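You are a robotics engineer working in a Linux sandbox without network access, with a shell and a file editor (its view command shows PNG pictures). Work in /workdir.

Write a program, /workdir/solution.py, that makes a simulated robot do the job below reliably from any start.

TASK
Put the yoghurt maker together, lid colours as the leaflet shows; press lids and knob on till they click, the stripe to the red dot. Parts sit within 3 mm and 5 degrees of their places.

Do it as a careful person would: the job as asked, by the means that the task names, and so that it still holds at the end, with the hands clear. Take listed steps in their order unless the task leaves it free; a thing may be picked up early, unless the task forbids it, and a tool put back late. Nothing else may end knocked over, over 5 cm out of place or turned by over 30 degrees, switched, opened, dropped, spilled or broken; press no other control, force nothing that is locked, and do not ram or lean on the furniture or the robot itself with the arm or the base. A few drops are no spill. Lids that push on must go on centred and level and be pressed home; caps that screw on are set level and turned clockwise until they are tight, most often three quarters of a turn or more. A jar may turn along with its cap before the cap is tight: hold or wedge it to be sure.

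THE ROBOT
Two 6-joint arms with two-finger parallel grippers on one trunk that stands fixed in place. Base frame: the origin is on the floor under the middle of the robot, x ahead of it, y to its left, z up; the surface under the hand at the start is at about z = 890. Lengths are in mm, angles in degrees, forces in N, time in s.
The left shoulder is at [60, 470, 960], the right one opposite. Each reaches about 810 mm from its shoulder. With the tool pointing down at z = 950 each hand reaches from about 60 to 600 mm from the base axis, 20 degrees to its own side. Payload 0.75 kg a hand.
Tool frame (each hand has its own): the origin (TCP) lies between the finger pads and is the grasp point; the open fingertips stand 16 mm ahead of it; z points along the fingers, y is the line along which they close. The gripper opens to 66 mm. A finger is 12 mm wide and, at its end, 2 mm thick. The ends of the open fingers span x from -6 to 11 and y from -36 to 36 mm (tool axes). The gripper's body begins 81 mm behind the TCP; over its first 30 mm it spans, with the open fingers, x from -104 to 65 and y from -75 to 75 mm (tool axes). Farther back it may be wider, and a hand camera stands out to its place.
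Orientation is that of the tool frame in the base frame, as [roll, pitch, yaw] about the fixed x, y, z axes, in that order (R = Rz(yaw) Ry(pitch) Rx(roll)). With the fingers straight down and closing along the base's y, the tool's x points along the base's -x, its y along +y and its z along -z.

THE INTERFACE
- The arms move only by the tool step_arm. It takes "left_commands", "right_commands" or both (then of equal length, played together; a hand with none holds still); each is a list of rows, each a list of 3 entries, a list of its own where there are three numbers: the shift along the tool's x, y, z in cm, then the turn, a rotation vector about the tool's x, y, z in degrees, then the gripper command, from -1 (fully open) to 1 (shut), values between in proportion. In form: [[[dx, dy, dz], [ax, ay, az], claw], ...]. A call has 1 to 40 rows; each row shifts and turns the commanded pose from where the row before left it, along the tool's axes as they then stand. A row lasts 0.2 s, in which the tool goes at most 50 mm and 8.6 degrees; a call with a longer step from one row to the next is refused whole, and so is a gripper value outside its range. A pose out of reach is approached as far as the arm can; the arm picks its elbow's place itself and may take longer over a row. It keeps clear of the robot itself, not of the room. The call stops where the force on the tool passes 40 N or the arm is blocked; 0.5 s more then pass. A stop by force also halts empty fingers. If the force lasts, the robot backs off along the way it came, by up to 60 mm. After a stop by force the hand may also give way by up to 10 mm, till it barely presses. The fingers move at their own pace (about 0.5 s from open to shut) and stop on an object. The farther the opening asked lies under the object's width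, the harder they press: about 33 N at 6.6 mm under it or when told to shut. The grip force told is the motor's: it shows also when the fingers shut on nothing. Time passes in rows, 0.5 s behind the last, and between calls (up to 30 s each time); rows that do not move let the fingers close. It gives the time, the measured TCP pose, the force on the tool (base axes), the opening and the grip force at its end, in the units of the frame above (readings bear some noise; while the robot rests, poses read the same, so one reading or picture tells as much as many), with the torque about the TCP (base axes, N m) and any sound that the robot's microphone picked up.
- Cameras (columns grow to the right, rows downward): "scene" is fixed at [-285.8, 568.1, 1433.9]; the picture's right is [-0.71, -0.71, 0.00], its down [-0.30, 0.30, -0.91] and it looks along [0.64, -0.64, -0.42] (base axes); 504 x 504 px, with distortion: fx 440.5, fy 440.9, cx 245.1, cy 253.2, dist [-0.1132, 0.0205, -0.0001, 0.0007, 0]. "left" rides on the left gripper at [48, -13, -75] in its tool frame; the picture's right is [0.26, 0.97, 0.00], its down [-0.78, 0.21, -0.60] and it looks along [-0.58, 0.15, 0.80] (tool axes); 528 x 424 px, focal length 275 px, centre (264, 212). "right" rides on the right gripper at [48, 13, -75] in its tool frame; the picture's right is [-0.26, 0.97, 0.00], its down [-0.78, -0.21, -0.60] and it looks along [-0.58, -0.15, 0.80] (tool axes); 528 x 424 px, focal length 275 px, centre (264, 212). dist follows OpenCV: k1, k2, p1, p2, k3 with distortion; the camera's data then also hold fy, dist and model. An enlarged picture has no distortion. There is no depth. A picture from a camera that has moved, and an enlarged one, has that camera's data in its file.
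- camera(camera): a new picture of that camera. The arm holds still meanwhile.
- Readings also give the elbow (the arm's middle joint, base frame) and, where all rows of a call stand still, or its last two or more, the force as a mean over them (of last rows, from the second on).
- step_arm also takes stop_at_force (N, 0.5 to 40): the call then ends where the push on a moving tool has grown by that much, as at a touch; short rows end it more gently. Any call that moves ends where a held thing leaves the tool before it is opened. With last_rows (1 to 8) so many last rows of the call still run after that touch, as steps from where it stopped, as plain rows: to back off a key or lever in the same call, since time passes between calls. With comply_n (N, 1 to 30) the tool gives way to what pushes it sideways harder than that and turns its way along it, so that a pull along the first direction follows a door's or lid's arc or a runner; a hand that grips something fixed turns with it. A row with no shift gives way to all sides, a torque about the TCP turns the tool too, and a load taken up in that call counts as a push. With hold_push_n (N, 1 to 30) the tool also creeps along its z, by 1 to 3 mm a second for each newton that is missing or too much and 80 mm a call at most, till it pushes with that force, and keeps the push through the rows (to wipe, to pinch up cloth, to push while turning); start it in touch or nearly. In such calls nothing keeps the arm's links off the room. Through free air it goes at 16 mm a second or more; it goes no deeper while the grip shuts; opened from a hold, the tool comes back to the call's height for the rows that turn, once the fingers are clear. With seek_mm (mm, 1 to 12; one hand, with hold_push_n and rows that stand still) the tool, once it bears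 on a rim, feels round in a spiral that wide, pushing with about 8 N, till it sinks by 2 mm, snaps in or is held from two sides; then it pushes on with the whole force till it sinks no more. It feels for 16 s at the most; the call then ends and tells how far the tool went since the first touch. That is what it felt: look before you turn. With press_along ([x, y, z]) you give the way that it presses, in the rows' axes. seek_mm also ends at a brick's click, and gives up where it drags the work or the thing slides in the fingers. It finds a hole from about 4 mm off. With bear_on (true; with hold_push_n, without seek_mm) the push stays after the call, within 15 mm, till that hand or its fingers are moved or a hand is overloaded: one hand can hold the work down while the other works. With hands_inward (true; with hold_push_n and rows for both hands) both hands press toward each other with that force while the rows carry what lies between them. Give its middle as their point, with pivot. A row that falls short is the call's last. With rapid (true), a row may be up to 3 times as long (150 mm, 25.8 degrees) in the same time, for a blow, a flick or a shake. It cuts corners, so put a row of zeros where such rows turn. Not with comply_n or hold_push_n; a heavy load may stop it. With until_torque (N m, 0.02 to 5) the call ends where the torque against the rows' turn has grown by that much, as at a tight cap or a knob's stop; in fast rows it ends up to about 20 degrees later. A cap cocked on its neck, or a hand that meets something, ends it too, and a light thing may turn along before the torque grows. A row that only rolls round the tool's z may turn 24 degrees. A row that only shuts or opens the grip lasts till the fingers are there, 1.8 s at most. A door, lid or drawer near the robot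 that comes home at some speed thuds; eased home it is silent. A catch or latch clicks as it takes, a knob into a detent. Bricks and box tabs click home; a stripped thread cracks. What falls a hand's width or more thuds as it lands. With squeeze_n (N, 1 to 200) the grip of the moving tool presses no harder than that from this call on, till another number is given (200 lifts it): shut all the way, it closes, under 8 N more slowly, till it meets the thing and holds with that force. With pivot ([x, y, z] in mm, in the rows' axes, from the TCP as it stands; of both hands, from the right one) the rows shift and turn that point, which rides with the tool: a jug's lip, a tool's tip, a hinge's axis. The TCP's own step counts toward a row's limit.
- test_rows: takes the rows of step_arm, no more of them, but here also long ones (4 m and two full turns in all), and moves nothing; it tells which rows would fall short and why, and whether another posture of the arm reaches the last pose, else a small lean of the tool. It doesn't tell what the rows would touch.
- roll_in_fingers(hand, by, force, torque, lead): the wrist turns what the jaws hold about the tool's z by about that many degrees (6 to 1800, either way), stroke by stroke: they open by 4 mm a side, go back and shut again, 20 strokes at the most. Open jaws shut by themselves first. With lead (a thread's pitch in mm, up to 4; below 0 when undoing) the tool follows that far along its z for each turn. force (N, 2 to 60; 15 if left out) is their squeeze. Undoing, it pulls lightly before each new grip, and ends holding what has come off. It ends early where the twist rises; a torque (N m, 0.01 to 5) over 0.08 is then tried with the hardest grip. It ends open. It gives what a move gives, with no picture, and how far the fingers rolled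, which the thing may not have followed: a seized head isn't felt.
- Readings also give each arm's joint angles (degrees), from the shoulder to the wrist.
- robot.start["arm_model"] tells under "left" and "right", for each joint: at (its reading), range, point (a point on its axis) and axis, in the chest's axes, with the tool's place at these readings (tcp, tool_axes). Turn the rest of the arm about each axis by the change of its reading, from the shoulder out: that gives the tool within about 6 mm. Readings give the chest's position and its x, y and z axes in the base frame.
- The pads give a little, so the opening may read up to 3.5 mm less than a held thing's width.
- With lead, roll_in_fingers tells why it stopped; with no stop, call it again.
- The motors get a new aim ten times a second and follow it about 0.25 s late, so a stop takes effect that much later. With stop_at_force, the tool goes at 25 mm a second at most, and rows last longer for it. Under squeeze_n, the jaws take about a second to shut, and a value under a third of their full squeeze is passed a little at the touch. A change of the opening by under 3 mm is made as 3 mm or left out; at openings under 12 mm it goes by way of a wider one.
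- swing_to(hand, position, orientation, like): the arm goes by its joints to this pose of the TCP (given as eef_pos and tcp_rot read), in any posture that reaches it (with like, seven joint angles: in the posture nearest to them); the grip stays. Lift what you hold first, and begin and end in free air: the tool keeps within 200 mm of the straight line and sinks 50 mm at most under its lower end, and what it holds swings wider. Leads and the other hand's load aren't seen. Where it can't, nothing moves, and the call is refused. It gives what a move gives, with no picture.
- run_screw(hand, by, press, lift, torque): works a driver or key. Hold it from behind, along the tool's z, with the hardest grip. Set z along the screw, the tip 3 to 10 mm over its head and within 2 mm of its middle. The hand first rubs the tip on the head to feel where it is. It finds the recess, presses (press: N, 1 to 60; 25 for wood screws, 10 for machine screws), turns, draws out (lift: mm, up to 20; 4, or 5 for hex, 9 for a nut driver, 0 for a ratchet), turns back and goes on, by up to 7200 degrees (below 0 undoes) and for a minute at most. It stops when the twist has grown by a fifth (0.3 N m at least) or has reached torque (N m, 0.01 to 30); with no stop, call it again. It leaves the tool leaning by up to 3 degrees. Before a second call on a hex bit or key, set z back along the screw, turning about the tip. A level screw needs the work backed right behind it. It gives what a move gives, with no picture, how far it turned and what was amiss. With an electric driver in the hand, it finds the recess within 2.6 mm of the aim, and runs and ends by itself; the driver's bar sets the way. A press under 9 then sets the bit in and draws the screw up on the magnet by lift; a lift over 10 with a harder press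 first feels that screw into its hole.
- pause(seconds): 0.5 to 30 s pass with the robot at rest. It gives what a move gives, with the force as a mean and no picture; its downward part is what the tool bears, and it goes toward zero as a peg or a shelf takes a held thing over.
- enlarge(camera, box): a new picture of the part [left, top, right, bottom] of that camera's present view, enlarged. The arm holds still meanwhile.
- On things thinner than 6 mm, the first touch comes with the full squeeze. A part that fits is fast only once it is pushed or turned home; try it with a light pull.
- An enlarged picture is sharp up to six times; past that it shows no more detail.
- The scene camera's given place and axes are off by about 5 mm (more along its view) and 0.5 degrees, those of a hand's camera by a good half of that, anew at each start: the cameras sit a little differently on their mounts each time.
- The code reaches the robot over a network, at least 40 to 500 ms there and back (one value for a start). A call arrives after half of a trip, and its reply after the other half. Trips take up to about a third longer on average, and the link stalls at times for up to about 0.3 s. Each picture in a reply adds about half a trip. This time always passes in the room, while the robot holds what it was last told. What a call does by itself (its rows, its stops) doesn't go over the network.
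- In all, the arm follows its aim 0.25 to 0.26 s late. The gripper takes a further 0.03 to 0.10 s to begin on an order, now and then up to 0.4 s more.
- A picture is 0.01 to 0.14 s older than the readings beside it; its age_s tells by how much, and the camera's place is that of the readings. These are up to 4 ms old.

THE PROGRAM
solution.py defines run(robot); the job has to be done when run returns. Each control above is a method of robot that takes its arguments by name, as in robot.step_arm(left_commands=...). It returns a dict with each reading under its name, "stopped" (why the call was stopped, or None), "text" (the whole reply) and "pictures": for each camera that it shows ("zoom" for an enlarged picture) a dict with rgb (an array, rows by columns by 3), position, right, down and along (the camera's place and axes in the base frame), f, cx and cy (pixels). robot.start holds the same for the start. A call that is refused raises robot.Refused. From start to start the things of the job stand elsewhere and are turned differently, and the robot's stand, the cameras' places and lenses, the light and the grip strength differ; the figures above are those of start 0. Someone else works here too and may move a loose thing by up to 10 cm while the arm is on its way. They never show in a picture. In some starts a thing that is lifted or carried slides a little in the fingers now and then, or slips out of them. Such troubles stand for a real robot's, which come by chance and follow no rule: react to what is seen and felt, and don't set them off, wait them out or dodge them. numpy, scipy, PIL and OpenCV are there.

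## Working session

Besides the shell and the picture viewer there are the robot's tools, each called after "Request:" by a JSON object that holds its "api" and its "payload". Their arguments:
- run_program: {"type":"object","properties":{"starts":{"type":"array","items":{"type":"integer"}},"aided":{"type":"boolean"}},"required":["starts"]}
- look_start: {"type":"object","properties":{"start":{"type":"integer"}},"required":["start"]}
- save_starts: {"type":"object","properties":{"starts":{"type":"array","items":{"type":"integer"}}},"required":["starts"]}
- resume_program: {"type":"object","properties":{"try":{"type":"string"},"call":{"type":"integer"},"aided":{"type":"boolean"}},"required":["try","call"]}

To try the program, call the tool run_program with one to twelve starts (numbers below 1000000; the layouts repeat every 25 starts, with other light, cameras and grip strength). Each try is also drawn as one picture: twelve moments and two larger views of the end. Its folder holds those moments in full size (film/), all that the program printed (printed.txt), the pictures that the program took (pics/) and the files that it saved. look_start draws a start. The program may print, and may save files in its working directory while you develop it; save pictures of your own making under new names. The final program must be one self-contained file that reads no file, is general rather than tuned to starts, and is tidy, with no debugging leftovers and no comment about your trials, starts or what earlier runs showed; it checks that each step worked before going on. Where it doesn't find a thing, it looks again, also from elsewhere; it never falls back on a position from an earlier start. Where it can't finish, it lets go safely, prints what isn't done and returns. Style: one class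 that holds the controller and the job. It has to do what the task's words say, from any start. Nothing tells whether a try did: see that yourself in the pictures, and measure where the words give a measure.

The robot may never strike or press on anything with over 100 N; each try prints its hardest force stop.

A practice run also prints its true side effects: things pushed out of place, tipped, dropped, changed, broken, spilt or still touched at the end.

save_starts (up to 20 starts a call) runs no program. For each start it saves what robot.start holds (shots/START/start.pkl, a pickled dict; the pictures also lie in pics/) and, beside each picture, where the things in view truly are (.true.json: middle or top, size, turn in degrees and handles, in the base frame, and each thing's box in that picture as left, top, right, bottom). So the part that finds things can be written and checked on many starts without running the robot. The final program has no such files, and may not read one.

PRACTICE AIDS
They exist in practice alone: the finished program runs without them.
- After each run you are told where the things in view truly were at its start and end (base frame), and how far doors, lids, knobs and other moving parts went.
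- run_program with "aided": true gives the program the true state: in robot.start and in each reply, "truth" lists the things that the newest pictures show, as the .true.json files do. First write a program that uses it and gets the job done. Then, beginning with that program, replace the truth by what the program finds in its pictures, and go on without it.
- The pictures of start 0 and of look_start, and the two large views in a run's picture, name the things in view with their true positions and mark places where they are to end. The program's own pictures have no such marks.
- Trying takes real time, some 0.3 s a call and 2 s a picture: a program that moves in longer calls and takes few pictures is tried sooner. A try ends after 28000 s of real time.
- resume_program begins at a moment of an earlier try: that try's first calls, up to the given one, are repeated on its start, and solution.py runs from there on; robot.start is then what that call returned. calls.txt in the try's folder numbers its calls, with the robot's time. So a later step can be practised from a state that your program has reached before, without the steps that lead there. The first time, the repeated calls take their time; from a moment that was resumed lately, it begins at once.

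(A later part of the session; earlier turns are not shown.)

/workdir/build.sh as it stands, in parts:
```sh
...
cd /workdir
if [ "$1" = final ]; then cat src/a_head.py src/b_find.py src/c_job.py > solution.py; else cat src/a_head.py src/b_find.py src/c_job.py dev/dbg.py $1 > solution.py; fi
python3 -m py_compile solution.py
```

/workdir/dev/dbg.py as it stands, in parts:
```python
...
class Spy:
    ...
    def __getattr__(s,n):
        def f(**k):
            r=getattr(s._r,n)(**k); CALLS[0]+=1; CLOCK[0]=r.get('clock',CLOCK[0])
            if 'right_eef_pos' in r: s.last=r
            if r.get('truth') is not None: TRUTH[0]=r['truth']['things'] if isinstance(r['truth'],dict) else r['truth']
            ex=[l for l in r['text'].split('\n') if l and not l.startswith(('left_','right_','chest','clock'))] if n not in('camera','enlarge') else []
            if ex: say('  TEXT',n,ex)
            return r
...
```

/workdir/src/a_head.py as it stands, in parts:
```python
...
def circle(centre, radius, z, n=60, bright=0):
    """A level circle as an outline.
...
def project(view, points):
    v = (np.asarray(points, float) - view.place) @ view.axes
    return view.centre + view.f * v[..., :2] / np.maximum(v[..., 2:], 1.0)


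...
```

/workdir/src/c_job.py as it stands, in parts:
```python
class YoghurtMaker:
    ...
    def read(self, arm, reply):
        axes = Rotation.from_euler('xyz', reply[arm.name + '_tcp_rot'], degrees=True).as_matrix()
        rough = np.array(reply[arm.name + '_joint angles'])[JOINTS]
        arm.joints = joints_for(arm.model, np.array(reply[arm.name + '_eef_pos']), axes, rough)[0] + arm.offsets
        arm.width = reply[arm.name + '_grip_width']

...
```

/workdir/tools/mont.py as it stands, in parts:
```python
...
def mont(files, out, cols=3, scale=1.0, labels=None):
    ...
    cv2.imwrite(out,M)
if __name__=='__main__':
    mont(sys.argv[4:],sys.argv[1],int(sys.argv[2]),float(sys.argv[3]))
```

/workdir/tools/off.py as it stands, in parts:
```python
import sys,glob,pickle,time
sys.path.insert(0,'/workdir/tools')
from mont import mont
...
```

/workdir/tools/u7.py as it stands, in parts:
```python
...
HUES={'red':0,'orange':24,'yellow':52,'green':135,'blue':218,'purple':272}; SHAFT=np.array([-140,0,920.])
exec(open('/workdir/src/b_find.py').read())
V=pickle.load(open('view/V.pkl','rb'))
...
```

```bash
cd /workdir; sed -n 361,700p src/c_job.py
```

```text
            return [Record(kind=kind, top=at(grid[i], TRAY + kind.height), colour=None, vote=votes[i])
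                    for i in peaks(votes, least, 22)]

        arm.parts = {}
        for lid in candidates(LID, 0.55):
            lid.colour = lid_colour(views, lid.top)
            arm.parts.setdefault(lid.colour, [lid])
        lids = [found[0].top for found in arm.parts.values()]
        wanted = (('jar', JAR, 0.25, sum(kind is WELL for kind in self.contents)), ('knob', KNOB, 0.5, 2))
        for name, kind, least, count in wanted if arm is self.right else (('cover', COVER, 0.5, 2),):
            free = [part for part in candidates(kind, least) if all(apart(part.top, lid) > 35 for lid in lids)]
            arm.parts[name] = free[:count]

    def measure(self, view, part, within):
        """Finds a part near its noted place and notes where it is. Tells whether it was found."""
        kind = part.kind
        border = within + 35
        grid = level_grid(part.top[:2] - border, (2 * border, 2 * border))
        votes = top_votes([view], grid, part.top[2], kind) * (np.linalg.norm(grid - part.top[:2], axis=2) < within)
        for i in peaks(votes, 0.15, 12)[:3]:
            top = at(grid[i], part.top[2])
            axes = turn([0, 0, stripe_bearing(view, top) if kind is KNOB else 0])
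            fit = fit_outline(view, part_outline(kind, top, axes), top, [3, 3, 4, 1, 1, 8 if kind is KNOB else 0], 4)
            top = top + fit.shift
            if fit.score > (0.3 if kind is JAR else 0.45) and fit.seen > 0.5 and (
                    kind is not LID or lid_colour([view], top) == part.colour):
                part.top, part.axes = top, fit.turn @ axes
                return True
        return False

    def measure_load(self, arm, view):
        """Notes where the held part now sits in the fingers."""
        held = arm.held
        place, axes, _ = kinematics(arm.model, arm.joints)
        top = place + axes @ held.top
        outline = part_outline(held.kind, top, axes @ held.axes)
        fit = fit_outline(view, outline, top, [4, 4, 4, 0, 0, 0], 10, view.beside_fingers)
        if fit.score < 0.25:
            raise RuntimeError('the part is not seen in the fingers')
        held.top = held.top + axes.T @ fit.shift

    # Picking and placing.

    def noted(self, arm, name):
        """The loose parts of that name on the arm's side; it looks again where it knows of none."""
        if not arm.parts.get(name):
            self.survey(arm)
        if not arm.parts.get(name):
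            raise RuntimeError(f'no {name} part is in sight')
        return arm.parts[name]

    def approach(self, arm, part, up, azimuth=None):
        """Finds a part from above and brings the open fingers round it."""
        kind = part.kind
        for height, within in ((55, 45), (kind.hold + 14, 12)):
            place = part.top - kind.hold * UP
            goal = self.posture(arm, place, up, PAD, azimuth)
            self.travel(arm, None if goal is None else self.swung(arm, goal, place[2] + max(height, kind.hold + 14)))
            if not self.measure(self.look(arm), part, within):
                arm.parts = {}
                raise RuntimeError('the part is not where it was seen')
        place = part.top - kind.hold * UP
        if kind.opening != arm.opening:
            self.grip(arm, kind.opening)
        self.hover(arm, place, up, kind.hold + 14, PAD, azimuth, 0.5 if kind is KNOB else 1.0)
        if self.lower(arm, place[2]) > 4:
            raise RuntimeError('the fingers met something on their way down')
        self.grip(arm, 0)
        if abs(arm.width - kind.width) > 3:
            raise RuntimeError(f'the fingers shut to {arm.width} mm')

    def pick(self, arm, part, up, azimuth=None):
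        self.approach(arm, part, up, azimuth)
        place, axes, _ = kinematics(arm.model, arm.joints)
        top = axes.T @ (part.top - place) * [1, 0, 1]
        level = turn([0, 0, bearing(part.axes[:, 0])])
        arm.held = Record(kind=part.kind, part=part, top=top, axes=axes.T @ level)
        for parts in arm.parts.values():
            parts[:] = [other for other in parts if other is not part]
        self.lift(arm, 20)
        self.rise(arm)

    def foot(self, arm):
        """The middle of the held part's underside, in the tool frame."""
        return arm.held.top - arm.held.kind.height * arm.held.axes[:, 2]

    def preview(self, arm, place, azimuth=None):
        """Carries the load to just short of a place and looks at the load and at the base."""
        for back, aside in ((65, 0), (85, 25), (45, -30)):
            radial = bearing(place - arm.shoulder)
            station = at(place - back * heading(radial) + aside * heading(radial + 90), self.carry_level(arm) + 5)
            self.travel(arm, self.posture(arm, station, arm.held.axes[:, 2], PAD, azimuth))
            view = self.look(arm)
            self.measure_load(arm, view)
            seen = self.see_base(arm, self.posed(arm, view))
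            if seen:
                return view, seen
        self.find_base(arm)
        raise RuntimeError('the base had moved')

    def release(self, arm):
        opening, arm.held = arm.held.kind.opening, None
        self.grip(arm, opening)
        self.lift(arm, 25)

    def inspect(self, arm, part, within):
        """Looks from above for a part that has just been let go."""
        self.rise(arm, part.top[2] + 40)
        return self.measure(self.look(arm), part, within)

    # The steps of the job.

    def fetch_base(self):
        """Slides the base forward, where need be, till the arms reach all of it."""
        arm = self.right
        x, y, _ = arm.base.centre
        goal_y = np.clip(-60, y - 25, y + 25)
        goal_x = min(a.shoulder[0] + np.sqrt(reach ** 2 - (goal_y - a.shoulder[1]) ** 2)
                     for a, reach in ((self.right, 590), (self.left, 690)))
        goal = at((min(x, goal_x), goal_y), WELL_TOP)
        if apart(arm.base.centre, self.right.shoulder) < 598 and apart(arm.base.centre, self.left.shoulder) < 700:
            return
        ring = Record(kind=WELL, top=arm.base.centre)
        tilt = self.least_tilt([(arm, ring.top)], 46)
        if tilt is None:
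            raise RuntimeError('the base is out of reach')
        azimuth = max(bearing(place - arm.shoulder) for place in (ring.top, goal, at((x, goal_y), 0))) + 12
        self.approach(arm, ring, tilted(tilt), azimuth)
        z = self.where(arm)[2]
        for stop in (at((x - min(20, x - goal[0]), goal_y), z), at(goal, z)):
            pull = 12 * unit(at(stop - self.where(arm), 0))
            self.glide(arm, self.posture(arm, stop, tilted(tilt), PAD, azimuth), 10, free=False, force=pull)
            self.relax(arm)
        arm.base = Record(centre=at(self.where(arm), WELL_TOP), yaw=arm.base.yaw)
        self.grip(arm, OPEN)
        self.lift(arm, 25)
        self.study_base(arm, ((0, -20, 20, 35), (-4, 10, 40, 46)))

    def seat_jar(self, well):
        arm = self.right
        if not arm.held:
            jar = min(self.noted(arm, 'jar'), key=lambda part: apart(part.top, arm.shoulder))
            over_well = on_base(arm.base, WELLS[well], JAR_TOP + 15)
            tilt = self.least_tilt([(arm, jar.top - JAR.hold * UP), (arm, over_well)], 60)
            if tilt is None:
                raise RuntimeError('the jar or its well is out of reach')
            self.pick(arm, jar, tilted(tilt))
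        view, seen = self.preview(arm, on_base(arm.base, WELLS[well], WELL_TOP))
        top = on_base(seen, WELLS[well], seen.centre[2])
        fit = fit_outline(view, base_outline(seen, self.contents, view.place), top, [1.5, 1.5, 1, 0.2, 0.2, 0.5], 2)
        floor = top + fit.shift - (WELL_TOP - WELL_FLOOR) * UP
        self.hover(arm, floor + 8 * UP, arm.held.axes[:, 2], 9, self.foot(arm))
        if self.lower(arm, floor[2] - 2, self.foot(arm)) > 6:
            self.lift(arm, 20)
            raise RuntimeError('the jar did not go into its well')
        jar = arm.held.part
        jar.top = floor + JAR.height * UP
        self.release(arm)
        if not self.inspect(arm, jar, 15):
            raise RuntimeError('the jar is not seen in its well')
        if apart(jar.top, floor) > 3.5 or jar.top[2] > floor[2] + JAR.height + 5:
            self.pick(arm, jar, self.tool_axes(arm)[2])
            raise RuntimeError('the jar did not sit in its well')
        self.contents[well] = JAR

    def lay_lid(self, arm, well):
        """Lets the held lid down on a jar."""
        view, seen = self.preview(arm, on_base(arm.base, WELLS[well], JAR_TOP))
        jar = Record(kind=JAR, top=on_base(seen, WELLS[well], seen.centre[2] + JAR_TOP - WELL_TOP))
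        fit = fit_outline(view, part_outline(JAR, jar.top), jar.top, [1.5, 1.5, 0.7, 0, 0, 0], 3)
        if fit.score < 0.25:
            raise RuntimeError('the jar is not seen')
        mouth = jar.top + fit.shift
        self.hover(arm, mouth, arm.held.axes[:, 2], 12, self.foot(arm))
        self.lower(arm, mouth[2], self.foot(arm))
        lid = arm.held.part
        lid.top = mouth + (LID_TOP - JAR_TOP) * UP
        self.release(arm)
        if not self.inspect(arm, lid, 20):
            raise RuntimeError('the lid is not seen on its jar')
        return lid, mouth

    def fit_lid(self, well):
        right, left, colour = self.right, self.left, self.plan[well]
        self.clicked = False
        if not right.held and not right.parts.get(colour) and (left.held or left.parts.get(colour)):
            self.hand_over(well)
        lid = None if right.held else self.noted(right, colour)[0]
        target = on_base(right.base, WELLS[well], JAR_TOP + 20)
        if not lid or apart(lid.top, target) > 10:
            if lid:
                self.pick(right, lid, tilted(self.least_tilt([(right, lid.top), (right, target)], 44) or 44))
            lid, _ = self.lay_lid(right, well)
            right.parts[colour] = [lid]
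        else:
            self.travel(right, self.posture(right, lid.top + 40 * UP, tilted(self.least_tilt([(right, target + 25 * UP)], 50))))
            if not self.inspect(right, lid, 20):
                raise RuntimeError('the lid is not seen on its jar')
        up = tilted(self.least_tilt([(right, target)], 44) or 44)
        self.grip(right, 0)
        self.hover(right, lid.top, up, 12, TIP, tolerance=1.0)
        self.lower(right, lid.top[2] - 2, TIP, 1)
        self.press(right, (22, 28))
        self.lift(right, 30)
        self.grip(right, OPEN)
        if not self.clicked:
            raise RuntimeError('the lid did not click')
        self.contents[well] = LID

    def hand_over(self, well):
        """The left arm lays a lid on its jar, or on a nearer open one for the right arm to take."""
        left, colour = self.left, self.plan[well]
        self.park(self.right)
        tops = [on_base(left.base, xy, JAR_TOP + 20) for xy in WELLS]
        if self.least_tilt([(left, tops[well])], 40) is None:
            well = min((i for i, kind in enumerate(self.contents) if kind is JAR),
                       key=lambda i: apart(tops[i], left.shoulder))
        if not left.held:
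            lid = self.noted(left, colour)[0]
            self.pick(left, lid, tilted(self.least_tilt([(left, lid.top), (left, tops[well])], 44) or 44))
        self.lay_lid(left, well)
        self.right.parts[colour] = [Record(kind=LID, colour=colour, top=on_base(self.right.base, WELLS[well], LID_TOP))]
        self.park(left)

    def fit_knob(self):
        arm, down = self.right, tilted(0)
        self.clicked = False
        if not arm.held:
            knob = self.noted(arm, 'knob')[0]
            self.travel(arm, self.posture(arm, knob.top + 50 * UP, tilted(34)))
            if not self.measure(self.look(arm), knob, 45):
                arm.parts['knob'].pop(0)
                raise RuntimeError('the knob is not where it was seen')
            # The camera's side of the hand goes over the end of the bar that has no stripe.
            radial = bearing(knob.top - arm.shoulder)
            roll = wrap(bearing(knob.axes[:, 0]) - radial)
            self.pick(arm, knob, down, radial + 180 + np.clip(roll, -168, 168))
        shaft = on_base(arm.base, SHAFT, PANEL)
        self.travel(arm, self.posture(arm, at(shaft - 25 * heading(arm.base.yaw), CLEAR), down, PAD, arm.base.yaw + 180))
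        view = self.look(arm)
        self.measure_load(arm, view)
        seen = self.see_base(arm, view)
        shaft = on_base(seen, SHAFT, seen.centre[2] + PANEL - WELL_TOP)
        self.hover(arm, shaft + 8 * UP, down, 10, self.foot(arm), seen.yaw + 180, 0.4)
        self.look(arm)
        self.lower(arm, shaft[2], self.foot(arm))
        self.look(arm)
        self.press(arm, (10, 18, 26))
        self.look(arm)
        if not self.clicked:
            self.lift(arm, 30)
            raise RuntimeError('the knob did not click')
        self.release(arm)
        self.rise(arm)
        self.look(arm)

    def fit_cover(self):
        arm = self.left
        if not arm.held:
            cover = self.noted(arm, 'cover')[0]
            over_base = at(arm.base.centre, CLEAR + COVER.height - COVER.hold)
            self.pick(arm, cover, tilted(self.least_tilt([(arm, cover.top), (arm, over_base)], 62) or 62))
        view, seen = self.preview(arm, arm.base.centre)
        seat = at(seen.centre, seen.centre[2] + COVER_SEAT - WELL_TOP)
        self.hover(arm, seat + 5 * UP, arm.held.axes[:, 2], 12, self.foot(arm))
        self.look(arm)
        self.lower(arm, seat[2] - 6, self.foot(arm))
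        self.look(arm)
        cover = arm.held.part
        cover.top = seat + COVER.height * UP
        self.release(arm)
        self.inspect(arm, cover, 20)

    def recover(self):
        """After a setback: opens hands that hold nothing and lifts them clear."""
        for arm in (self.right, self.left):
            if arm.held and abs(arm.width - arm.held.kind.width) > 4:
                arm.held, arm.parts = None, {}
            if not arm.held and arm.opening != OPEN:
                self.relax(arm)
                self.grip(arm, OPEN)
            self.rise(arm)

    def attempt(self, what, step, *arguments):
        for _ in range(5):
            try:
                return step(*arguments)
            except RuntimeError as setback:
                print(f'{what}: {setback}')
                self.recover()
        raise RuntimeError(what)

    def prepare_right(self):
        self.park(self.right)
        self.find_base(self.right)
        self.study_base(self.right, ((0, -20, 20, 35), (5, -60, 30, 24), (-5, 10, 40, 48)))

    def prepare_left(self):
        self.park(self.right)
        self.park(self.left)
        self.find_base(self.left)
        self.study_base(self.left, ((0, -40, 30, 44), (5, -110, 30, 32), (-4, -20, 60, 58)))
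        self.survey(self.left)
        self.park(self.left)

    def assemble(self):
        right, left = self.right, self.left
        self.attempt('finding the base', self.prepare_right)
        self.attempt('drawing the base near', self.fetch_base)
        self.attempt('finding the base', self.prepare_left)
        self.attempt('reading the leaflet', self.read_leaflet)
        far_first = sorted(range(1, 7), key=lambda i: -apart(on_base(right.base, WELLS[i], 0), right.shoulder))
        for well in [0] + far_first:
            self.attempt(f'jar {well}', self.seat_jar, well)
        far_first = sorted(range(1, 7), key=lambda i: -apart(on_base(left.base, WELLS[i], 0), left.shoulder))
        for well in [0] + far_first:
            self.attempt(f'the {self.plan[well]} lid', self.fit_lid, well)
        self.attempt('the knob', self.fit_knob)
        self.park(right)
        self.attempt('the cover', self.fit_cover)
        self.park(left)


def run(robot):
    YoghurtMaker(robot).assemble()
```

```bash
cd /workdir; ls runs/015_start0; ls runs/015_start0/pics | wc -l; grep -v 'joints allow' runs/015_start0/log.txt | cut -c1-330 | sed -n '/== the orange/,$p' | head -90
```

```text
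calls.txt
dump.pkl
film
film.png
log.txt
pics
printed.txt
solution.py
230
[420 774] == the orange lid
[423 780]  measure lid True [ 385.43 -264.48  907.79] d [1.43 2.52 0.79] (0.81/1.00 [ 0.4 -0.5  0.8]) TRUE e jar lid [385.0, -264.0] yaw -90.0 tilt 0 z [894.0, 907.0]
[425 782]  measure lid True [ 386.02 -264.38  907.96] d [0.59 0.09 0.16] (0.81/1.00 [-0.4  0.1  0.2]) TRUE e jar lid [385.0, -264.0] yaw -90.0 tilt 0 z [894.0, 907.0]
[428 787]  hover [ 386.02 -264.38  902.46] calls 3 miss [ 0.11 -0.49] h 18.1 tilt 34 
[429 789]  lower calls 1 above -1.2 miss [ 0.84 -1.75] F [-3.6, -2.1, 2.0]
[430 791]  grip 51.0 moved [0.03 0.51 0.03]
[434 798]  load [ 7.21 -0.36  8.02] d [ 0.67 -0.36  1.37] at [ 432.87 -172.34 1041.22] (0.84/0.79 [ 0.6  1.2 -0.8]) TRUE e jar lid [432.0, -173.0] yaw -84.0 tilt 1 z [1029.0, 1042.0]
[434 798]  base right None  (0.38/0.49 [-0.6  0.2 -0.3]) (0.37/0.48 [0.3 0.8 0. ]) ('TRUE', array([478.98, -56.95]), 2.0)
[436 800]  load [ 7.27 -0.17  7.68] d [ 0.06  0.2  -0.33] at [ 400.34 -165.32 1038.69] (0.82/0.79 [ 0.1 -0.2  0.3]) TRUE e jar lid [400.0, -165.0] yaw -81.0 tilt 0 z [1026.0, 1039.0]
[436 800]  base right (array([478.5 , -58.81, 932.82]), 1.2, array([1.58, 0.12]))  (0.40/0.34 [-0.2  0.4 -3.2]) ('TRUE', array([478.98, -56.95]), 2.0)
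[440 807]  hover [ 478.39 -132.37  990.64] calls 4 miss [0.43 0.11] h 10.3 tilt 34 (0.38/0.54 [-1.6 -1.6 -0.2])
[442 811]  lower calls 2 above 2.5 miss [-0.2  -0.98] F [-0.3, 0.0, 3.7]
[446 816]  measure lid True [ 476.62 -133.59 1000.06] d [-1.76 -1.22  5.42] (0.80/1.00 [ 0.2 -1.2  5.4]) TRUE e jar lid [476.0, -133.0] yaw -79.0 tilt 20 z [977.0, 1013.0]
[447 819]  grip 0.0 moved [0.54 0.13 1.54]
[450 824]  hover [ 476.62 -133.59 1000.06] calls 3 miss [ 0.05 -0.7 ] h 10.5 tilt 34 
[451 826]  lower calls 1 above 3.3 miss [-0.2  -1.93] F [-6.9, -4.2, 2.5]
[452 829]   press moved [ 1.04  0.13 -0.68] F [-4.5, -3.1, 25.1] False
[453 830]   press moved [ 1.04  0.13 -0.78] F [1.8, -0.9, 34.2] False
[454 832]   press moved [ 0.6   0.33 -0.19] F [-8.4, -6.1, 1.6] False
[456 837] !! SETBACK RuntimeError: the lid did not click
[458 838]  measure lid True [ 477.27 -133.12  999.76] d [ 0.65  0.48 -0.3 ] (0.81/1.00 [-0.4  0.5 -0.3]) TRUE e jar lid [477.0, -133.0] yaw -78.0 tilt 20 z [977.0, 1013.0]
[459 840]  grip 0.0 moved [0.43 0.68 0.27]
[461 844]  hover [ 477.27 -133.12  999.76] calls 2 miss [0.32 0.43] h 11.6 tilt 34 
[462 846]  lower calls 1 above 4.2 miss [ 1.3  -0.36] F [-2.3, -1.6, 8.0]
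[463 848]   press moved [ 0.69  0.14 -0.59] F [-7.4, -6.3, 23.9] False
[464 850]   press moved [ 0.9   0.16 -0.68] F [0.7, 0.3, 36.6] False
[465 851]   press moved [ 0.36  0.24 -0.1 ] F [-13.0, -10.0, 0.8] False
[467 856] !! SETBACK RuntimeError: the lid did not click
[469 858]  measure lid True [ 477.56 -133.04  999.8 ] d [0.28 0.07 0.04] (0.82/1.00 [0.3 0.1 0. ]) TRUE e jar lid [477.0, -132.0] yaw -77.0 tilt 19 z [978.0, 1013.0]
[470 860]  grip 0.0 moved [0.43 0.69 0.45]
[473 865]  hover [ 477.56 -133.04  999.8 ] calls 3 miss [-0.55 -0.11] h 9.8 tilt 34 
[474 867]  lower calls 1 above 3.5 miss [-0.45 -0.32] F [-1.4, -3.2, 7.5]
[475 870]   press moved [ 0.36  0.13 -0.41] F [-1.2, -1.9, 29.0] False
[476 871]   press moved [ 0.46  0.13 -0.51] F [-3.1, -4.5, 31.6] False
[477 873]   press moved [0.28 0.82 0.2 ] F [-12.2, -10.2, 3.3] False
[479 877] !! SETBACK RuntimeError: the lid did not click
[481 879]  measure lid True [ 477.97 -132.57  999.86] d [0.41 0.47 0.06] (0.81/1.00 [0.4 0.5 0.1]) TRUE e jar lid [477.0, -132.0] yaw -77.0 tilt 18 z [978.0, 1012.0]
[482 881]  grip 0.0 moved [ 0.69 -0.23  0.65]
[485 886]  hover [ 477.97 -132.57  999.86] calls 3 miss [0.91 0.4 ] h 13.1 tilt 34 
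[486 888]  lower calls 1 above 3.9 miss [-0.12  0.39] F [-2.3, -3.9, 8.2]
[487 891]   press moved [ 0.3   0.03 -0.79] F [1.7, -1.4, 31.0] False
[488 892] !! SETBACK RuntimeError: the right arm stopped: stopped in row 4 (right hand): the force on the tool passed its limit at 40 N (the readings are from after the stop); the commanded pose is now the measured one
[493 899]  measure lid True [ 479.99 -132.62 1001.42] d [ 2.02 -0.04  1.56] (0.83/1.00 [ 0.  -0.   1.6]) TRUE e jar lid [480.0, -132.0] yaw -79.0 tilt 14 z [980.0, 1011.0]
[494 901]  grip 0.0 moved [ 1.2  -0.28  0.61]
[496 904]  hover [ 479.99 -132.62 1001.42] calls 2 miss [-0.84  0.23] h 14.3 tilt 34 
[497 907]  lower calls 1 above 3.0 miss [-0.22  1.42] F [-8.8, -7.9, -0.2]
[498 909]   press moved [ 0.19  0.31 -0.6 ] F [1.8, -0.3, 26.5] False
[499 911]   press moved [ 0.29  0.34 -0.69] F [1.3, 0.7, 32.9] False
[500 913]   press moved [ 0.17  0.42 -0.1 ] F [-8.8, -5.4, 0.0] False
[502 917] !! SETBACK RuntimeError: the lid did not click
[502 917] end cpu 35.618482111000006 ('black', 'green', 'blue', 'purple', 'red', 'orange', 'yellow')
```

```bash
cd /workdir; grep -v 'joints allow' runs/015_start0/log.txt | cut -c1-300 | sed -n '/== jar 0/,/== the black/p' | grep -E 'measure|SETBACK|==|load|base' | head -90
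```

```text
[52 105] == jar 0
[67 134]  measure yoghurt jar True [ 464.95 -266.35  961.08] d [-0.05 -0.35 -0.92] (0.32/1.00 [-0.1 -0.4 -0.9]) TRUE ghurt jar [465.0, -265.0] yaw -90.0 tilt 0 z [894.0, 962.0]
[69 136]  measure yoghurt jar True [ 465.88 -265.34  958.35] d [ 0.93  1.01 -2.73] (0.33/1.00 [-0.1  1.  -2.7]) TRUE ghurt jar [465.0, -265.0] yaw -90.0 tilt 0 z [894.0, 962.0]
[77 152]  load [13.01  1.04 -3.12] d [ 0.03  1.04 -0.88] at [ 432.11 -103.88 1085.41] (0.47/0.79 [ 0.6 -1.   0.7]) TRUE ghurt jar [431.0, -102.0] yaw -72.0 tilt 1 z [1021.0, 1089.0]
[77 152]  base right (array([478.8 , -58.9 , 936.59]), 2.3, array([-0.33,  0.28]))  (0.63/0.44 [0.1 0.3 0.6]) ('TRUE', array([478.98, -56.95]), 2.0)
[86 167]  measure yoghurt jar True [478.49 -60.09 994.29] d [-0.35 -1.18 -0.62] (0.42/1.00 [-0.3 -0.2 -0.6]) TRUE ghurt jar [478.0, -57.0] yaw -71.0 tilt 0 z [926.0, 994.0]
[86 167] == jar 1
[89 174]  measure yoghurt jar False [ 543. -461.  962.] d [0. 0. 0.] (0.27/1.00 [-1.2 -1.5  3.5]) TRUE ghurt jar [544.0, -460.0] yaw -179.0 tilt 0 z [894.0, 962.0]
[89 174] !! SETBACK RuntimeError: the part is not where it was seen
[107 206]  measure yoghurt jar False [ 544. -461.  962.] d [0. 0. 0.] (0.29/1.00 [-0.8 -1.4  3.1]) TRUE ghurt jar [544.0, -460.0] yaw -179.0 tilt 0 z [894.0, 962.0]
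[107 206] !! SETBACK RuntimeError: the part is not where it was seen
[123 236]  measure yoghurt jar False [ 547. -457.  962.] d [0. 0. 0.] (0.30/1.00 [-0.6 -1.3  2.4]) TRUE ghurt jar [544.0, -460.0] yaw -179.0 tilt 0 z [894.0, 962.0]
[123 236] !! SETBACK RuntimeError: the part is not where it was seen
[139 266]  measure yoghurt jar True [ 542.59 -461.56  964.05] d [-0.41 -0.56  2.05] (0.31/1.00 [-1.4 -0.6  2. ]) TRUE ghurt jar [544.0, -460.0] yaw -179.0 tilt 0 z [894.0, 962.0]
[141 268]  measure yoghurt jar True [ 544.88 -460.19  959.98] d [ 2.29  1.37 -4.07] (0.32/1.00 [ 1.3  0.4 -4.1]) TRUE ghurt jar [544.0, -460.0] yaw -179.0 tilt 0 z [894.0, 962.0]
[150 287]  load [13.16  0.5  -2.12] d [-0.84  0.5   1.34] at [ 494.01  -65.05 1083.9 ] (0.43/0.82 [ 0.4 -0.3 -1.6]) TRUE ghurt jar [494.0, -64.0] yaw -138.0 tilt 1 z [1020.0, 1089.0]
[150 287]  base right (array([478.49, -59.63, 936.2 ]), 2.3, array([ 0.31, -0.16]))  (0.70/0.39 [-0.2 -0.4  0.2]) ('TRUE', array([478.98, -56.95]), 2.0)
[162 308]  measure yoghurt jar True [539.6  -22.34 993.28] d [ 0.17 -1.3  -1.23] (0.47/1.00 [ 0.2  0.7 -1.2]) TRUE ghurt jar [540.0, -20.0] yaw -137.0 tilt 0 z [926.0, 994.0]
[162 308] == jar 2
[165 314]  measure yoghurt jar False [ 544. -351.  962.] d [0. 0. 0.] (0.30/1.00 [-0.8 -0.7  3.1]) (0.12/0.80 [0.1 0.1 0.2]) TRUE ghurt jar [545.0, -350.0] yaw -90.0 tilt 0 z [894.0, 962.0]
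[165 314] !! SETBACK RuntimeError: the part is not where it was seen
[184 348]  measure yoghurt jar True [ 543.91 -351.63  963.27] d [-1.09 -0.63  1.27] (0.34/1.00 [-1.1 -0.6  1.3]) TRUE ghurt jar [545.0, -350.0] yaw -90.0 tilt 0 z [894.0, 962.0]
[186 350]  measure yoghurt jar True [ 545.53 -350.01  960.12] d [ 1.62  1.62 -3.16] (0.30/1.00 [ 0.6  0.6 -3.2]) TRUE ghurt jar [545.0, -350.0] yaw -90.0 tilt 0 z [894.0, 962.0]
[197 371]  load [12.74  1.11 -2.36] d [-0.23  1.11  0.72] at [ 435.61  -35.2  1084.36] (0.48/0.78 [ 1.1 -0.4 -0.7]) TRUE ghurt jar [435.0, -34.0] yaw -55.0 tilt 1 z [1020.0, 1088.0]
[197 371]  base right (array([478.8 , -59.36, 936.28]), 2.3, array([ 0.03, -0.34]))  (0.60/0.36 [ 0.1 -0.1  0.3]) ('TRUE', array([478.98, -56.95]), 2.0)
[207 390]  measure yoghurt jar True [476.72  12.26 993.1 ] d [ 0.57 -0.34 -1.52] (0.48/1.00 [ 0.6  0.7 -1.5]) TRUE ghurt jar [477.0, 15.0] yaw -58.0 tilt 0 z [926.0, 994.0]
[207 390] == jar 6
[210 396]  measure yoghurt jar True [ 545.24 -265.86  961.26] d [ 1.24 -0.86 -0.74] (0.35/1.00 [ 0.2  0.1 -0.7]) TRUE ghurt jar [545.0, -265.0] yaw -90.0 tilt 0 z [894.0, 962.0]
[212 398]  measure yoghurt jar True [ 545.73 -265.2   959.98] d [ 0.49  0.66 -1.28] (0.34/1.00 [ 0.5  0.7 -1.3]) TRUE ghurt jar [545.0, -265.0] yaw -90.0 tilt 0 z [894.0, 962.0]
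[218 410]  load [10.73  0.9  -1.9 ] d [-0.89  0.9   0.63] at [ 491.93 -136.   1083.33] (0.45/0.79 [ 0.4 -0.9 -1. ]) TRUE ghurt jar [491.0, -135.0] yaw -74.0 tilt 0 z [1019.0, 1087.0]
[218 410]  base right (array([478.58, -58.99, 936.48]), 2.1, array([-0.41,  0.23]))  (0.49/0.44 [-0.1  0.3  0.5]) ('TRUE', array([478.98, -56.95]), 2.0)
[231 432]  measure yoghurt jar True [541.78 -92.92 992.6 ] d [-0.39 -0.26 -2.11] (0.47/1.00 [ 0.6  0.7 -2.1]) TRUE ghurt jar [542.0, -91.0] yaw -71.0 tilt 0 z [926.0, 994.0]
[231 432] == jar 3
[234 438]  measure yoghurt jar True [ 625.25 -350.8   960.82] d [ 0.25 -0.8  -1.18] (0.42/1.00 [ 0.2  0.2 -1.2]) TRUE ghurt jar [625.0, -350.0] yaw -90.0 tilt 0 z [894.0, 962.0]
[236 440]  measure yoghurt jar True [ 625.81 -350.5   960.36] d [ 0.56  0.31 -0.46] (0.38/1.00 [ 0.6  0.3 -0.5]) TRUE ghurt jar [625.0, -350.0] yaw -90.0 tilt 0 z [894.0, 962.0]
[244 457]  load [12.63  0.97 -3.63] d [-1.26  0.97  0.61] at [ 376.46  -79.28 1085.98] (0.46/0.79 [ 0.6 -1.1 -1.2]) TRUE ghurt jar [376.0, -78.0] yaw -51.0 tilt 1 z [1021.0, 1090.0]
[244 457]  base right (array([478.79, -58.55, 935.92]), 2.1, array([-0.48, -0.42]))  (0.43/0.24 [ 0.1  0.7 -0.1]) ('TRUE', array([478.98, -56.95]), 2.0)
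[251 470]  measure yoghurt jar True [415.65 -26.35 993.34] d [ 0.33 -1.   -0.53] (0.44/1.00 [ 0.3 -0.  -0.5]) TRUE ghurt jar [415.0, -24.0] yaw -51.0 tilt 0 z [926.0, 994.0]
[251 470] == jar 5
[254 477]  measure yoghurt jar True [ 637.02 -437.38  960.15] d [ 0.02 -0.38 -1.85] (0.42/1.00 [ 1.   0.6 -1.8]) TRUE ghurt jar [637.0, -437.0] yaw -36.0 tilt 0 z [894.0, 962.0]
[256 479]  measure yoghurt jar True [ 637.28 -437.34  958.68] d [ 0.26  0.04 -1.47] (0.35/1.00 [ 0.3  0.  -1.5]) TRUE ghurt jar [637.0, -437.0] yaw -36.0 tilt 0 z [894.0, 962.0]
[264 496]  load [ 9.28  0.42 -2.32] d [-0.04  0.42  0.97] at [ 431.13 -175.48 1083.85] (0.39/0.80 [ 0.7  0.1 -0.8]) TRUE ghurt jar [431.0, -175.0] yaw 0.0 tilt 1 z [1020.0, 1088.0]
[264 496]  base right (array([478.17, -58.83, 935.97]), 2.0, array([-0.73, -0.1 ]))  (0.52/0.36 [-0.6  0.4 -0. ]) ('TRUE', array([478.98, -56.95]), 2.0)
[273 512]  measure yoghurt jar True [ 481.7  -131.33  993.03] d [ 0.69 -0.49 -0.93] (0.46/1.00 [ 0.7  0.5 -0.9]) TRUE ghurt jar [482.0, -129.0] yaw -1.0 tilt 0 z [926.0, 994.0]
[273 512] == jar 4
[276 517]  measure yoghurt jar False [ 624. -266.  962.] d [0. 0. 0.] (0.12/1.00 [1.9 0.1 2.3]) (0.24/0.88 [-6.8 -0.  -6.7]) TRUE ghurt jar [572.0, -247.0] yaw -90.0 tilt 0 z [894.0, 962.0]
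[276 517] !! SETBACK RuntimeError: the part is not where it was seen
[294 550]  measure yoghurt jar True [ 572.   -247.69  959.84] d [ 1.    0.31 -2.16] (0.40/1.00 [-0.   1.3 -2.2]) TRUE ghurt jar [572.0, -247.0] yaw -90.0 tilt 0 z [894.0, 962.0]
[296 552]  measure yoghurt jar True [ 572.18 -247.42  959.87] d [0.18 0.27 0.03] (0.37/1.00 [0.2 0.3 0. ]) TRUE ghurt jar [572.0, -247.0] yaw -90.0 tilt 0 z [894.0, 962.0]
[304 568]  load [13.59  1.08 -4.91] d [-1.2   1.08  0.07] at [ 374.3  -147.13 1085.53] (0.46/0.77 [ 0.4 -1.4 -0.7]) TRUE ghurt jar [373.0, -146.0] yaw -68.0 tilt 1 z [1020.0, 1089.0]
[304 568]  base right (array([478.63, -58.17, 935.28]), 2.5, array([-0.88,  0.6 ]))  (0.53/0.20 [-0.1  1.1 -0.7]) ('TRUE', array([478.98, -56.95]), 2.0)
[317 590]  measure yoghurt jar True [417.85 -97.85 991.83] d [ 0.04 -0.87 -1.67] (0.52/1.00 [ 0.   0.1 -1.7]) TRUE ghurt jar [417.0, -96.0] yaw -68.0 tilt 0 z [926.0, 994.0]
[317 590] == the black lid
```

```bash
cd /workdir; ls runs/015_start0/pics | head -8; cat tools/mont.py; cat > tools/ov.py <<'E'
import sys,pickle,glob,numpy as np,cv2
sys.path.insert(0,'/workdir/tools')
from mont import mont
exec(open('/workdir/src/a_head.py').read()+open('/workdir/src/b_find.py').read())
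def load(run):
    D=pickle.load(open(run+'/dump.pkl','rb'))
    for v in D['views']:
        g=glob.glob('%s/pics/%03d_%s.*'%(run,v.call,v.side))
        g=[x for x in g if not x.endswith('json')]
        v.file=g[0] if g else None
    return D
def img(v): return cv2.imread(v.file)
def overlay(v,which=None,S=2,crop=None,draw=True):
    im=cv2.resize(img(v),None,fx=S,fy=S,interpolation=cv2.INTER_CUBIC)
    cols=[(0,0,255),(0,255,0),(255,0,0),(0,255,255),(255,0,255),(255,255,0)]
    for i,(p,s,pl,ax) in enumerate(v.fits):
        if not draw or which is not None and i not in which: continue
        w=Record(**{**vars(v),'place':pl,'axes':ax})
        for q in project(w,p): cv2.circle(im,tuple(((q+0.5)*S-0.5).round().astype(int)),0 if S<3 else 1,cols[i%6],-1)
    if crop: im=im[crop[1]*S:crop[3]*S,crop[0]*S:crop[2]*S]
    cv2.putText(im,str(v.call),(5,20),0,0.7,(0,0,255),2)
    return im
if __name__=='__main__':
    D=load(sys.argv[1]); calls=[int(a) for a in sys.argv[2:] if a.isdigit()]
    ims=[overlay(v,draw='raw' not in sys.argv) for v in D['views'] if v.call in calls]
    mont(ims,'/workdir/view/a.png',min(2,len(ims)),0.75 if len(ims)>2 else 1)
E
python3 tools/ov.py runs/015_start0 434 436 446 89
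```

```text
000_left.json
000_left.png
000_right.json
000_right.png
000_scene.json
000_scene.png
004_right.json
004_right.png
import sys, cv2, numpy as np
def mont(files, out, cols=3, scale=1.0, labels=None):
    ims=[cv2.imread(f) if isinstance(f,str) else f for f in files]
    h=max(i.shape[0] for i in ims); w=max(i.shape[1] for i in ims)
    rows=(len(ims)+cols-1)//cols
    M=np.zeros((rows*h,cols*w,3),np.uint8)
    for k,i in enumerate(ims):
        r,c=divmod(k,cols); M[r*h:r*h+i.shape[0],c*w:c*w+i.shape[1]]=i
        lab=labels[k] if labels else (files[k].split('/')[-1] if isinstance(files[k],str) else str(k))
        cv2.putText(M,lab,(c*w+4,r*h+14),0,0.5,(0,255,255),1)
    if scale!=1: M=cv2.resize(M,None,fx=scale,fy=scale,interpolation=cv2.INTER_AREA if scale<1 else cv2.INTER_CUBIC)
    cv2.imwrite(out,M)
if __name__=='__main__':
    mont(sys.argv[4:],sys.argv[1],int(sys.argv[2]),float(sys.argv[3]))[ WARN:0@0.260] global loadsave.cpp:275 findDecoder imread_(''): can't open/read file: check file path/integrity
Traceback (most recent call last):
  File "/workdir/tools/ov.py", line 25, in <module>
    ims=[overlay(v,draw='raw' not in sys.argv) for v in D['views'] if v.call in calls]
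         ~~~~~~~^^^^^^^^^^^^^^^^^^^^^^^^^^^^^^
  File "/workdir/tools/ov.py", line 14, in overlay
    im=cv2.resize(img(v),None,fx=S,fy=S,interpolation=cv2.INTER_CUBIC)
cv2.error: OpenCV(4.12.0) /io/opencv/modules/imgproc/src/resize.cpp:4208: error: (-215:Assertion failed) !ssize.empty() in function 'resize'
```

```bash
cd /workdir; ls runs/015_start0/pics | tr '\n' ' '; echo; head -12 runs/015_start0/calls.txt | cut -c1-200; sed -n 430,437p runs/015_start0/calls.txt | cut -c1-200; cat runs/015_start0/printed.txt | tail -20 | cut -c1-200
```

```text
000_left.json 000_left.png 000_right.json 000_right.png 000_scene.json 000_scene.png 004_right.json 004_right.png 007_right.json 007_right.png 009_right.json 009_right.png 012_right.json 012_right.png 015_right.json 015_right.png 018_right.json 018_right.png 035_right.json 035_right.png 037_right.json 037_right.png 043_left.json 043_left.png 046_left.json 046_left.png 048_left.json 048_left.png 051_left.json 051_left.png 053_left.json 053_left.png 056_left.json 056_left.png 058_left.json 058_left.png 061_left.json 061_left.png 065_zoom.json 065_zoom.png 068_zoom.json 068_zoom.png 071_right.json 071_right.png 073_right.json 073_right.png 075_right.json 075_right.png 078_right.json 078_right.png 080_right.json 080_right.png 083_right.json 083_right.png 087_right.json 087_right.png 089_right.json 089_right.png 099_right.json 099_right.png 110_right.json 110_right.png 113_right.json 113_right.png 119_right.json 119_right.png 121_right.json 121_right.png 124_right.json 124_right.png 126_right.json 126_right.png 128_right.json 128_right.png 130_right.json 130_right.png 134_right.json 134_right.png 137_right.json 137_right.png 139_right.json 139_right.png 142_right.json 142_right.png 144_right.json 144_right.png 146_right.json 146_right.png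 149_right.json 149_right.png 152_right.json 152_right.png 156_right.json 156_right.png 158_right.json 158_right.png 160_right.json 160_right.png 162_right.json 162_right.png 164_right.json 164_right.png 167_right.json 167_right.png 170_right.json 170_right.png 172_right.json 172_right.png 183_right.json 183_right.png 196_right.json 196_right.png 199_right.json 199_right.png 206_right.json 206_right.png 208_right.json 208_right.png 210_right.json 210_right.png 212_right.json 212_right.png 214_right.json 214_right.png 217_right.json 217_right.png 220_right.json 220_right.png 222_right.json 222_right.png 234_right.json 234_right.png 245_right.json 245_right.png 248_right.json 248_right.png 251_right.json 251_right.png 257_right.json 257_right.png 271_right.json 271_right.png 274_right.json 274_right.png 277_right.json 277_right.png 285_right.json 285_right.png 293_right.json 293_right.png 296_right.json 296_right.png 298_right.json 298_right.png 307_right.json 307_right.png 316_right.json 316_right.png 320_right.json 320_right.png 325_right.json 325_right.png 327_right.json 327_right.png 329_right.json 329_right.png 331_right.json 331_right.png 333_right.json 333_right.png 335_right.json 335_right.png 339_right.json 339_right.png 341_right.json 341_right.png 349_right.json 349_right.png 363_right.json 363_right.png 366_right.json 366_right.png 368_right.json 368_right.png 380_right.json 380_right.png 382_right.json 382_right.png 384_right.json 384_right.png 386_right.json 386_right.png 388_right.json 388_right.png 398_right.json 398_right.png 411_left.json 411_left.png 413_left.json 413_left.png 424_left.json 424_left.png 439_left.json 439_left.png 442_right.json 442_right.png 444_right.json 444_right.png 453_right.json 453_right.png 464_right.json 464_right.png 474_right.json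 474_right.png 476_right.json 476_right.png 486_right.json 486_right.png 488_right.json 488_right.png 498_right.json 498_right.png 511_right.json 511_right.png 522_right.json 522_right.png 534_right.json 534_right.png 547_right.json 547_right.png 
1 8.2 s step_arm
2 12.7 s step_arm
3 12.9 s camera
4 15.3 s step_arm
5 15.6 s camera
6 17.8 s step_arm
7 18.0 s camera
8 20.7 s step_arm
9 20.9 s camera
10 23.1 s step_arm
11 25.0 s step_arm
12 25.2 s camera
430 791.0 s step_arm
431 792.9 s step_arm
432 795.4 s step_arm
433 797.7 s step_arm
434 797.9 s camera
435 800.0 s step_arm
436 800.2 s camera
437 802.4 s step_arm
the orange lid: the lid did not click
the orange lid: the right arm stopped: stopped in row 4 (right hand): the force on the tool passed its limit at 40 N (the readings are from after the stop); the commanded pose is now the measured one
the orange lid: the lid did not click
Traceback (most recent call last):
  File "solution.py", line 1220, in run
    try: job.assemble()
         ~~~~~~~~~~~~^^
  File "solution.py", line 1136, in assemble
    self.attempt(f'the {self.plan[well]} lid', self.fit_lid, well)
    ~~~~~~~~~~~~^^^^^^^^^^^^^^^^^^^^^^^^^^^^^^^^^^^^^^^^^^^^^^^^^^
  File "solution.py", line 1215, in attempt
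    say('==',what); return super().attempt(what,step,*a)
                           ~~~~~~~~~~~~~~~^^^^^^^^^^^^^^
  File "solution.py", line 1110, in attempt
    raise RuntimeError(what)
RuntimeError: the orange lid
```

```bash
cd /workdir; python3 - <<'E'
import re
s=open('tools/ov.py').read()
a=s.index("    for v in D['views']:"); b=s.index("    return D")
s=s[:a]+"""    F=[f for f in sorted(glob.glob(run+'/pics/*.png'),key=lambda f:int(f.split('/')[-1].split('_')[0])) if 'zoom' not in f and '/000_' not in f]
    if len(F)!=len(D['views']): print('mismatch',len(F),len(D['views']))
    for v,f in zip(D['views'],F): v.file=f
"""+s[b:]
s=s.replace("    cv2.putText(im,str(v.call),(5,20),0,0.7,(0,0,255),2)\n","    cv2.putText(im,str(v.call),(30,30),0,0.7,(0,0,255),2)\n")
open('tools/ov.py','w').write(s)
s=open('dev/dbg.py').read()
s=s.replace("'chest','clock'))]","'chest','clock')) and 'joints allow' not in l]")
open('dev/dbg.py','w').write(s)
E
python3 tools/ov.py runs/015_start0 434 436 446 89
```

```text
(no output)
```

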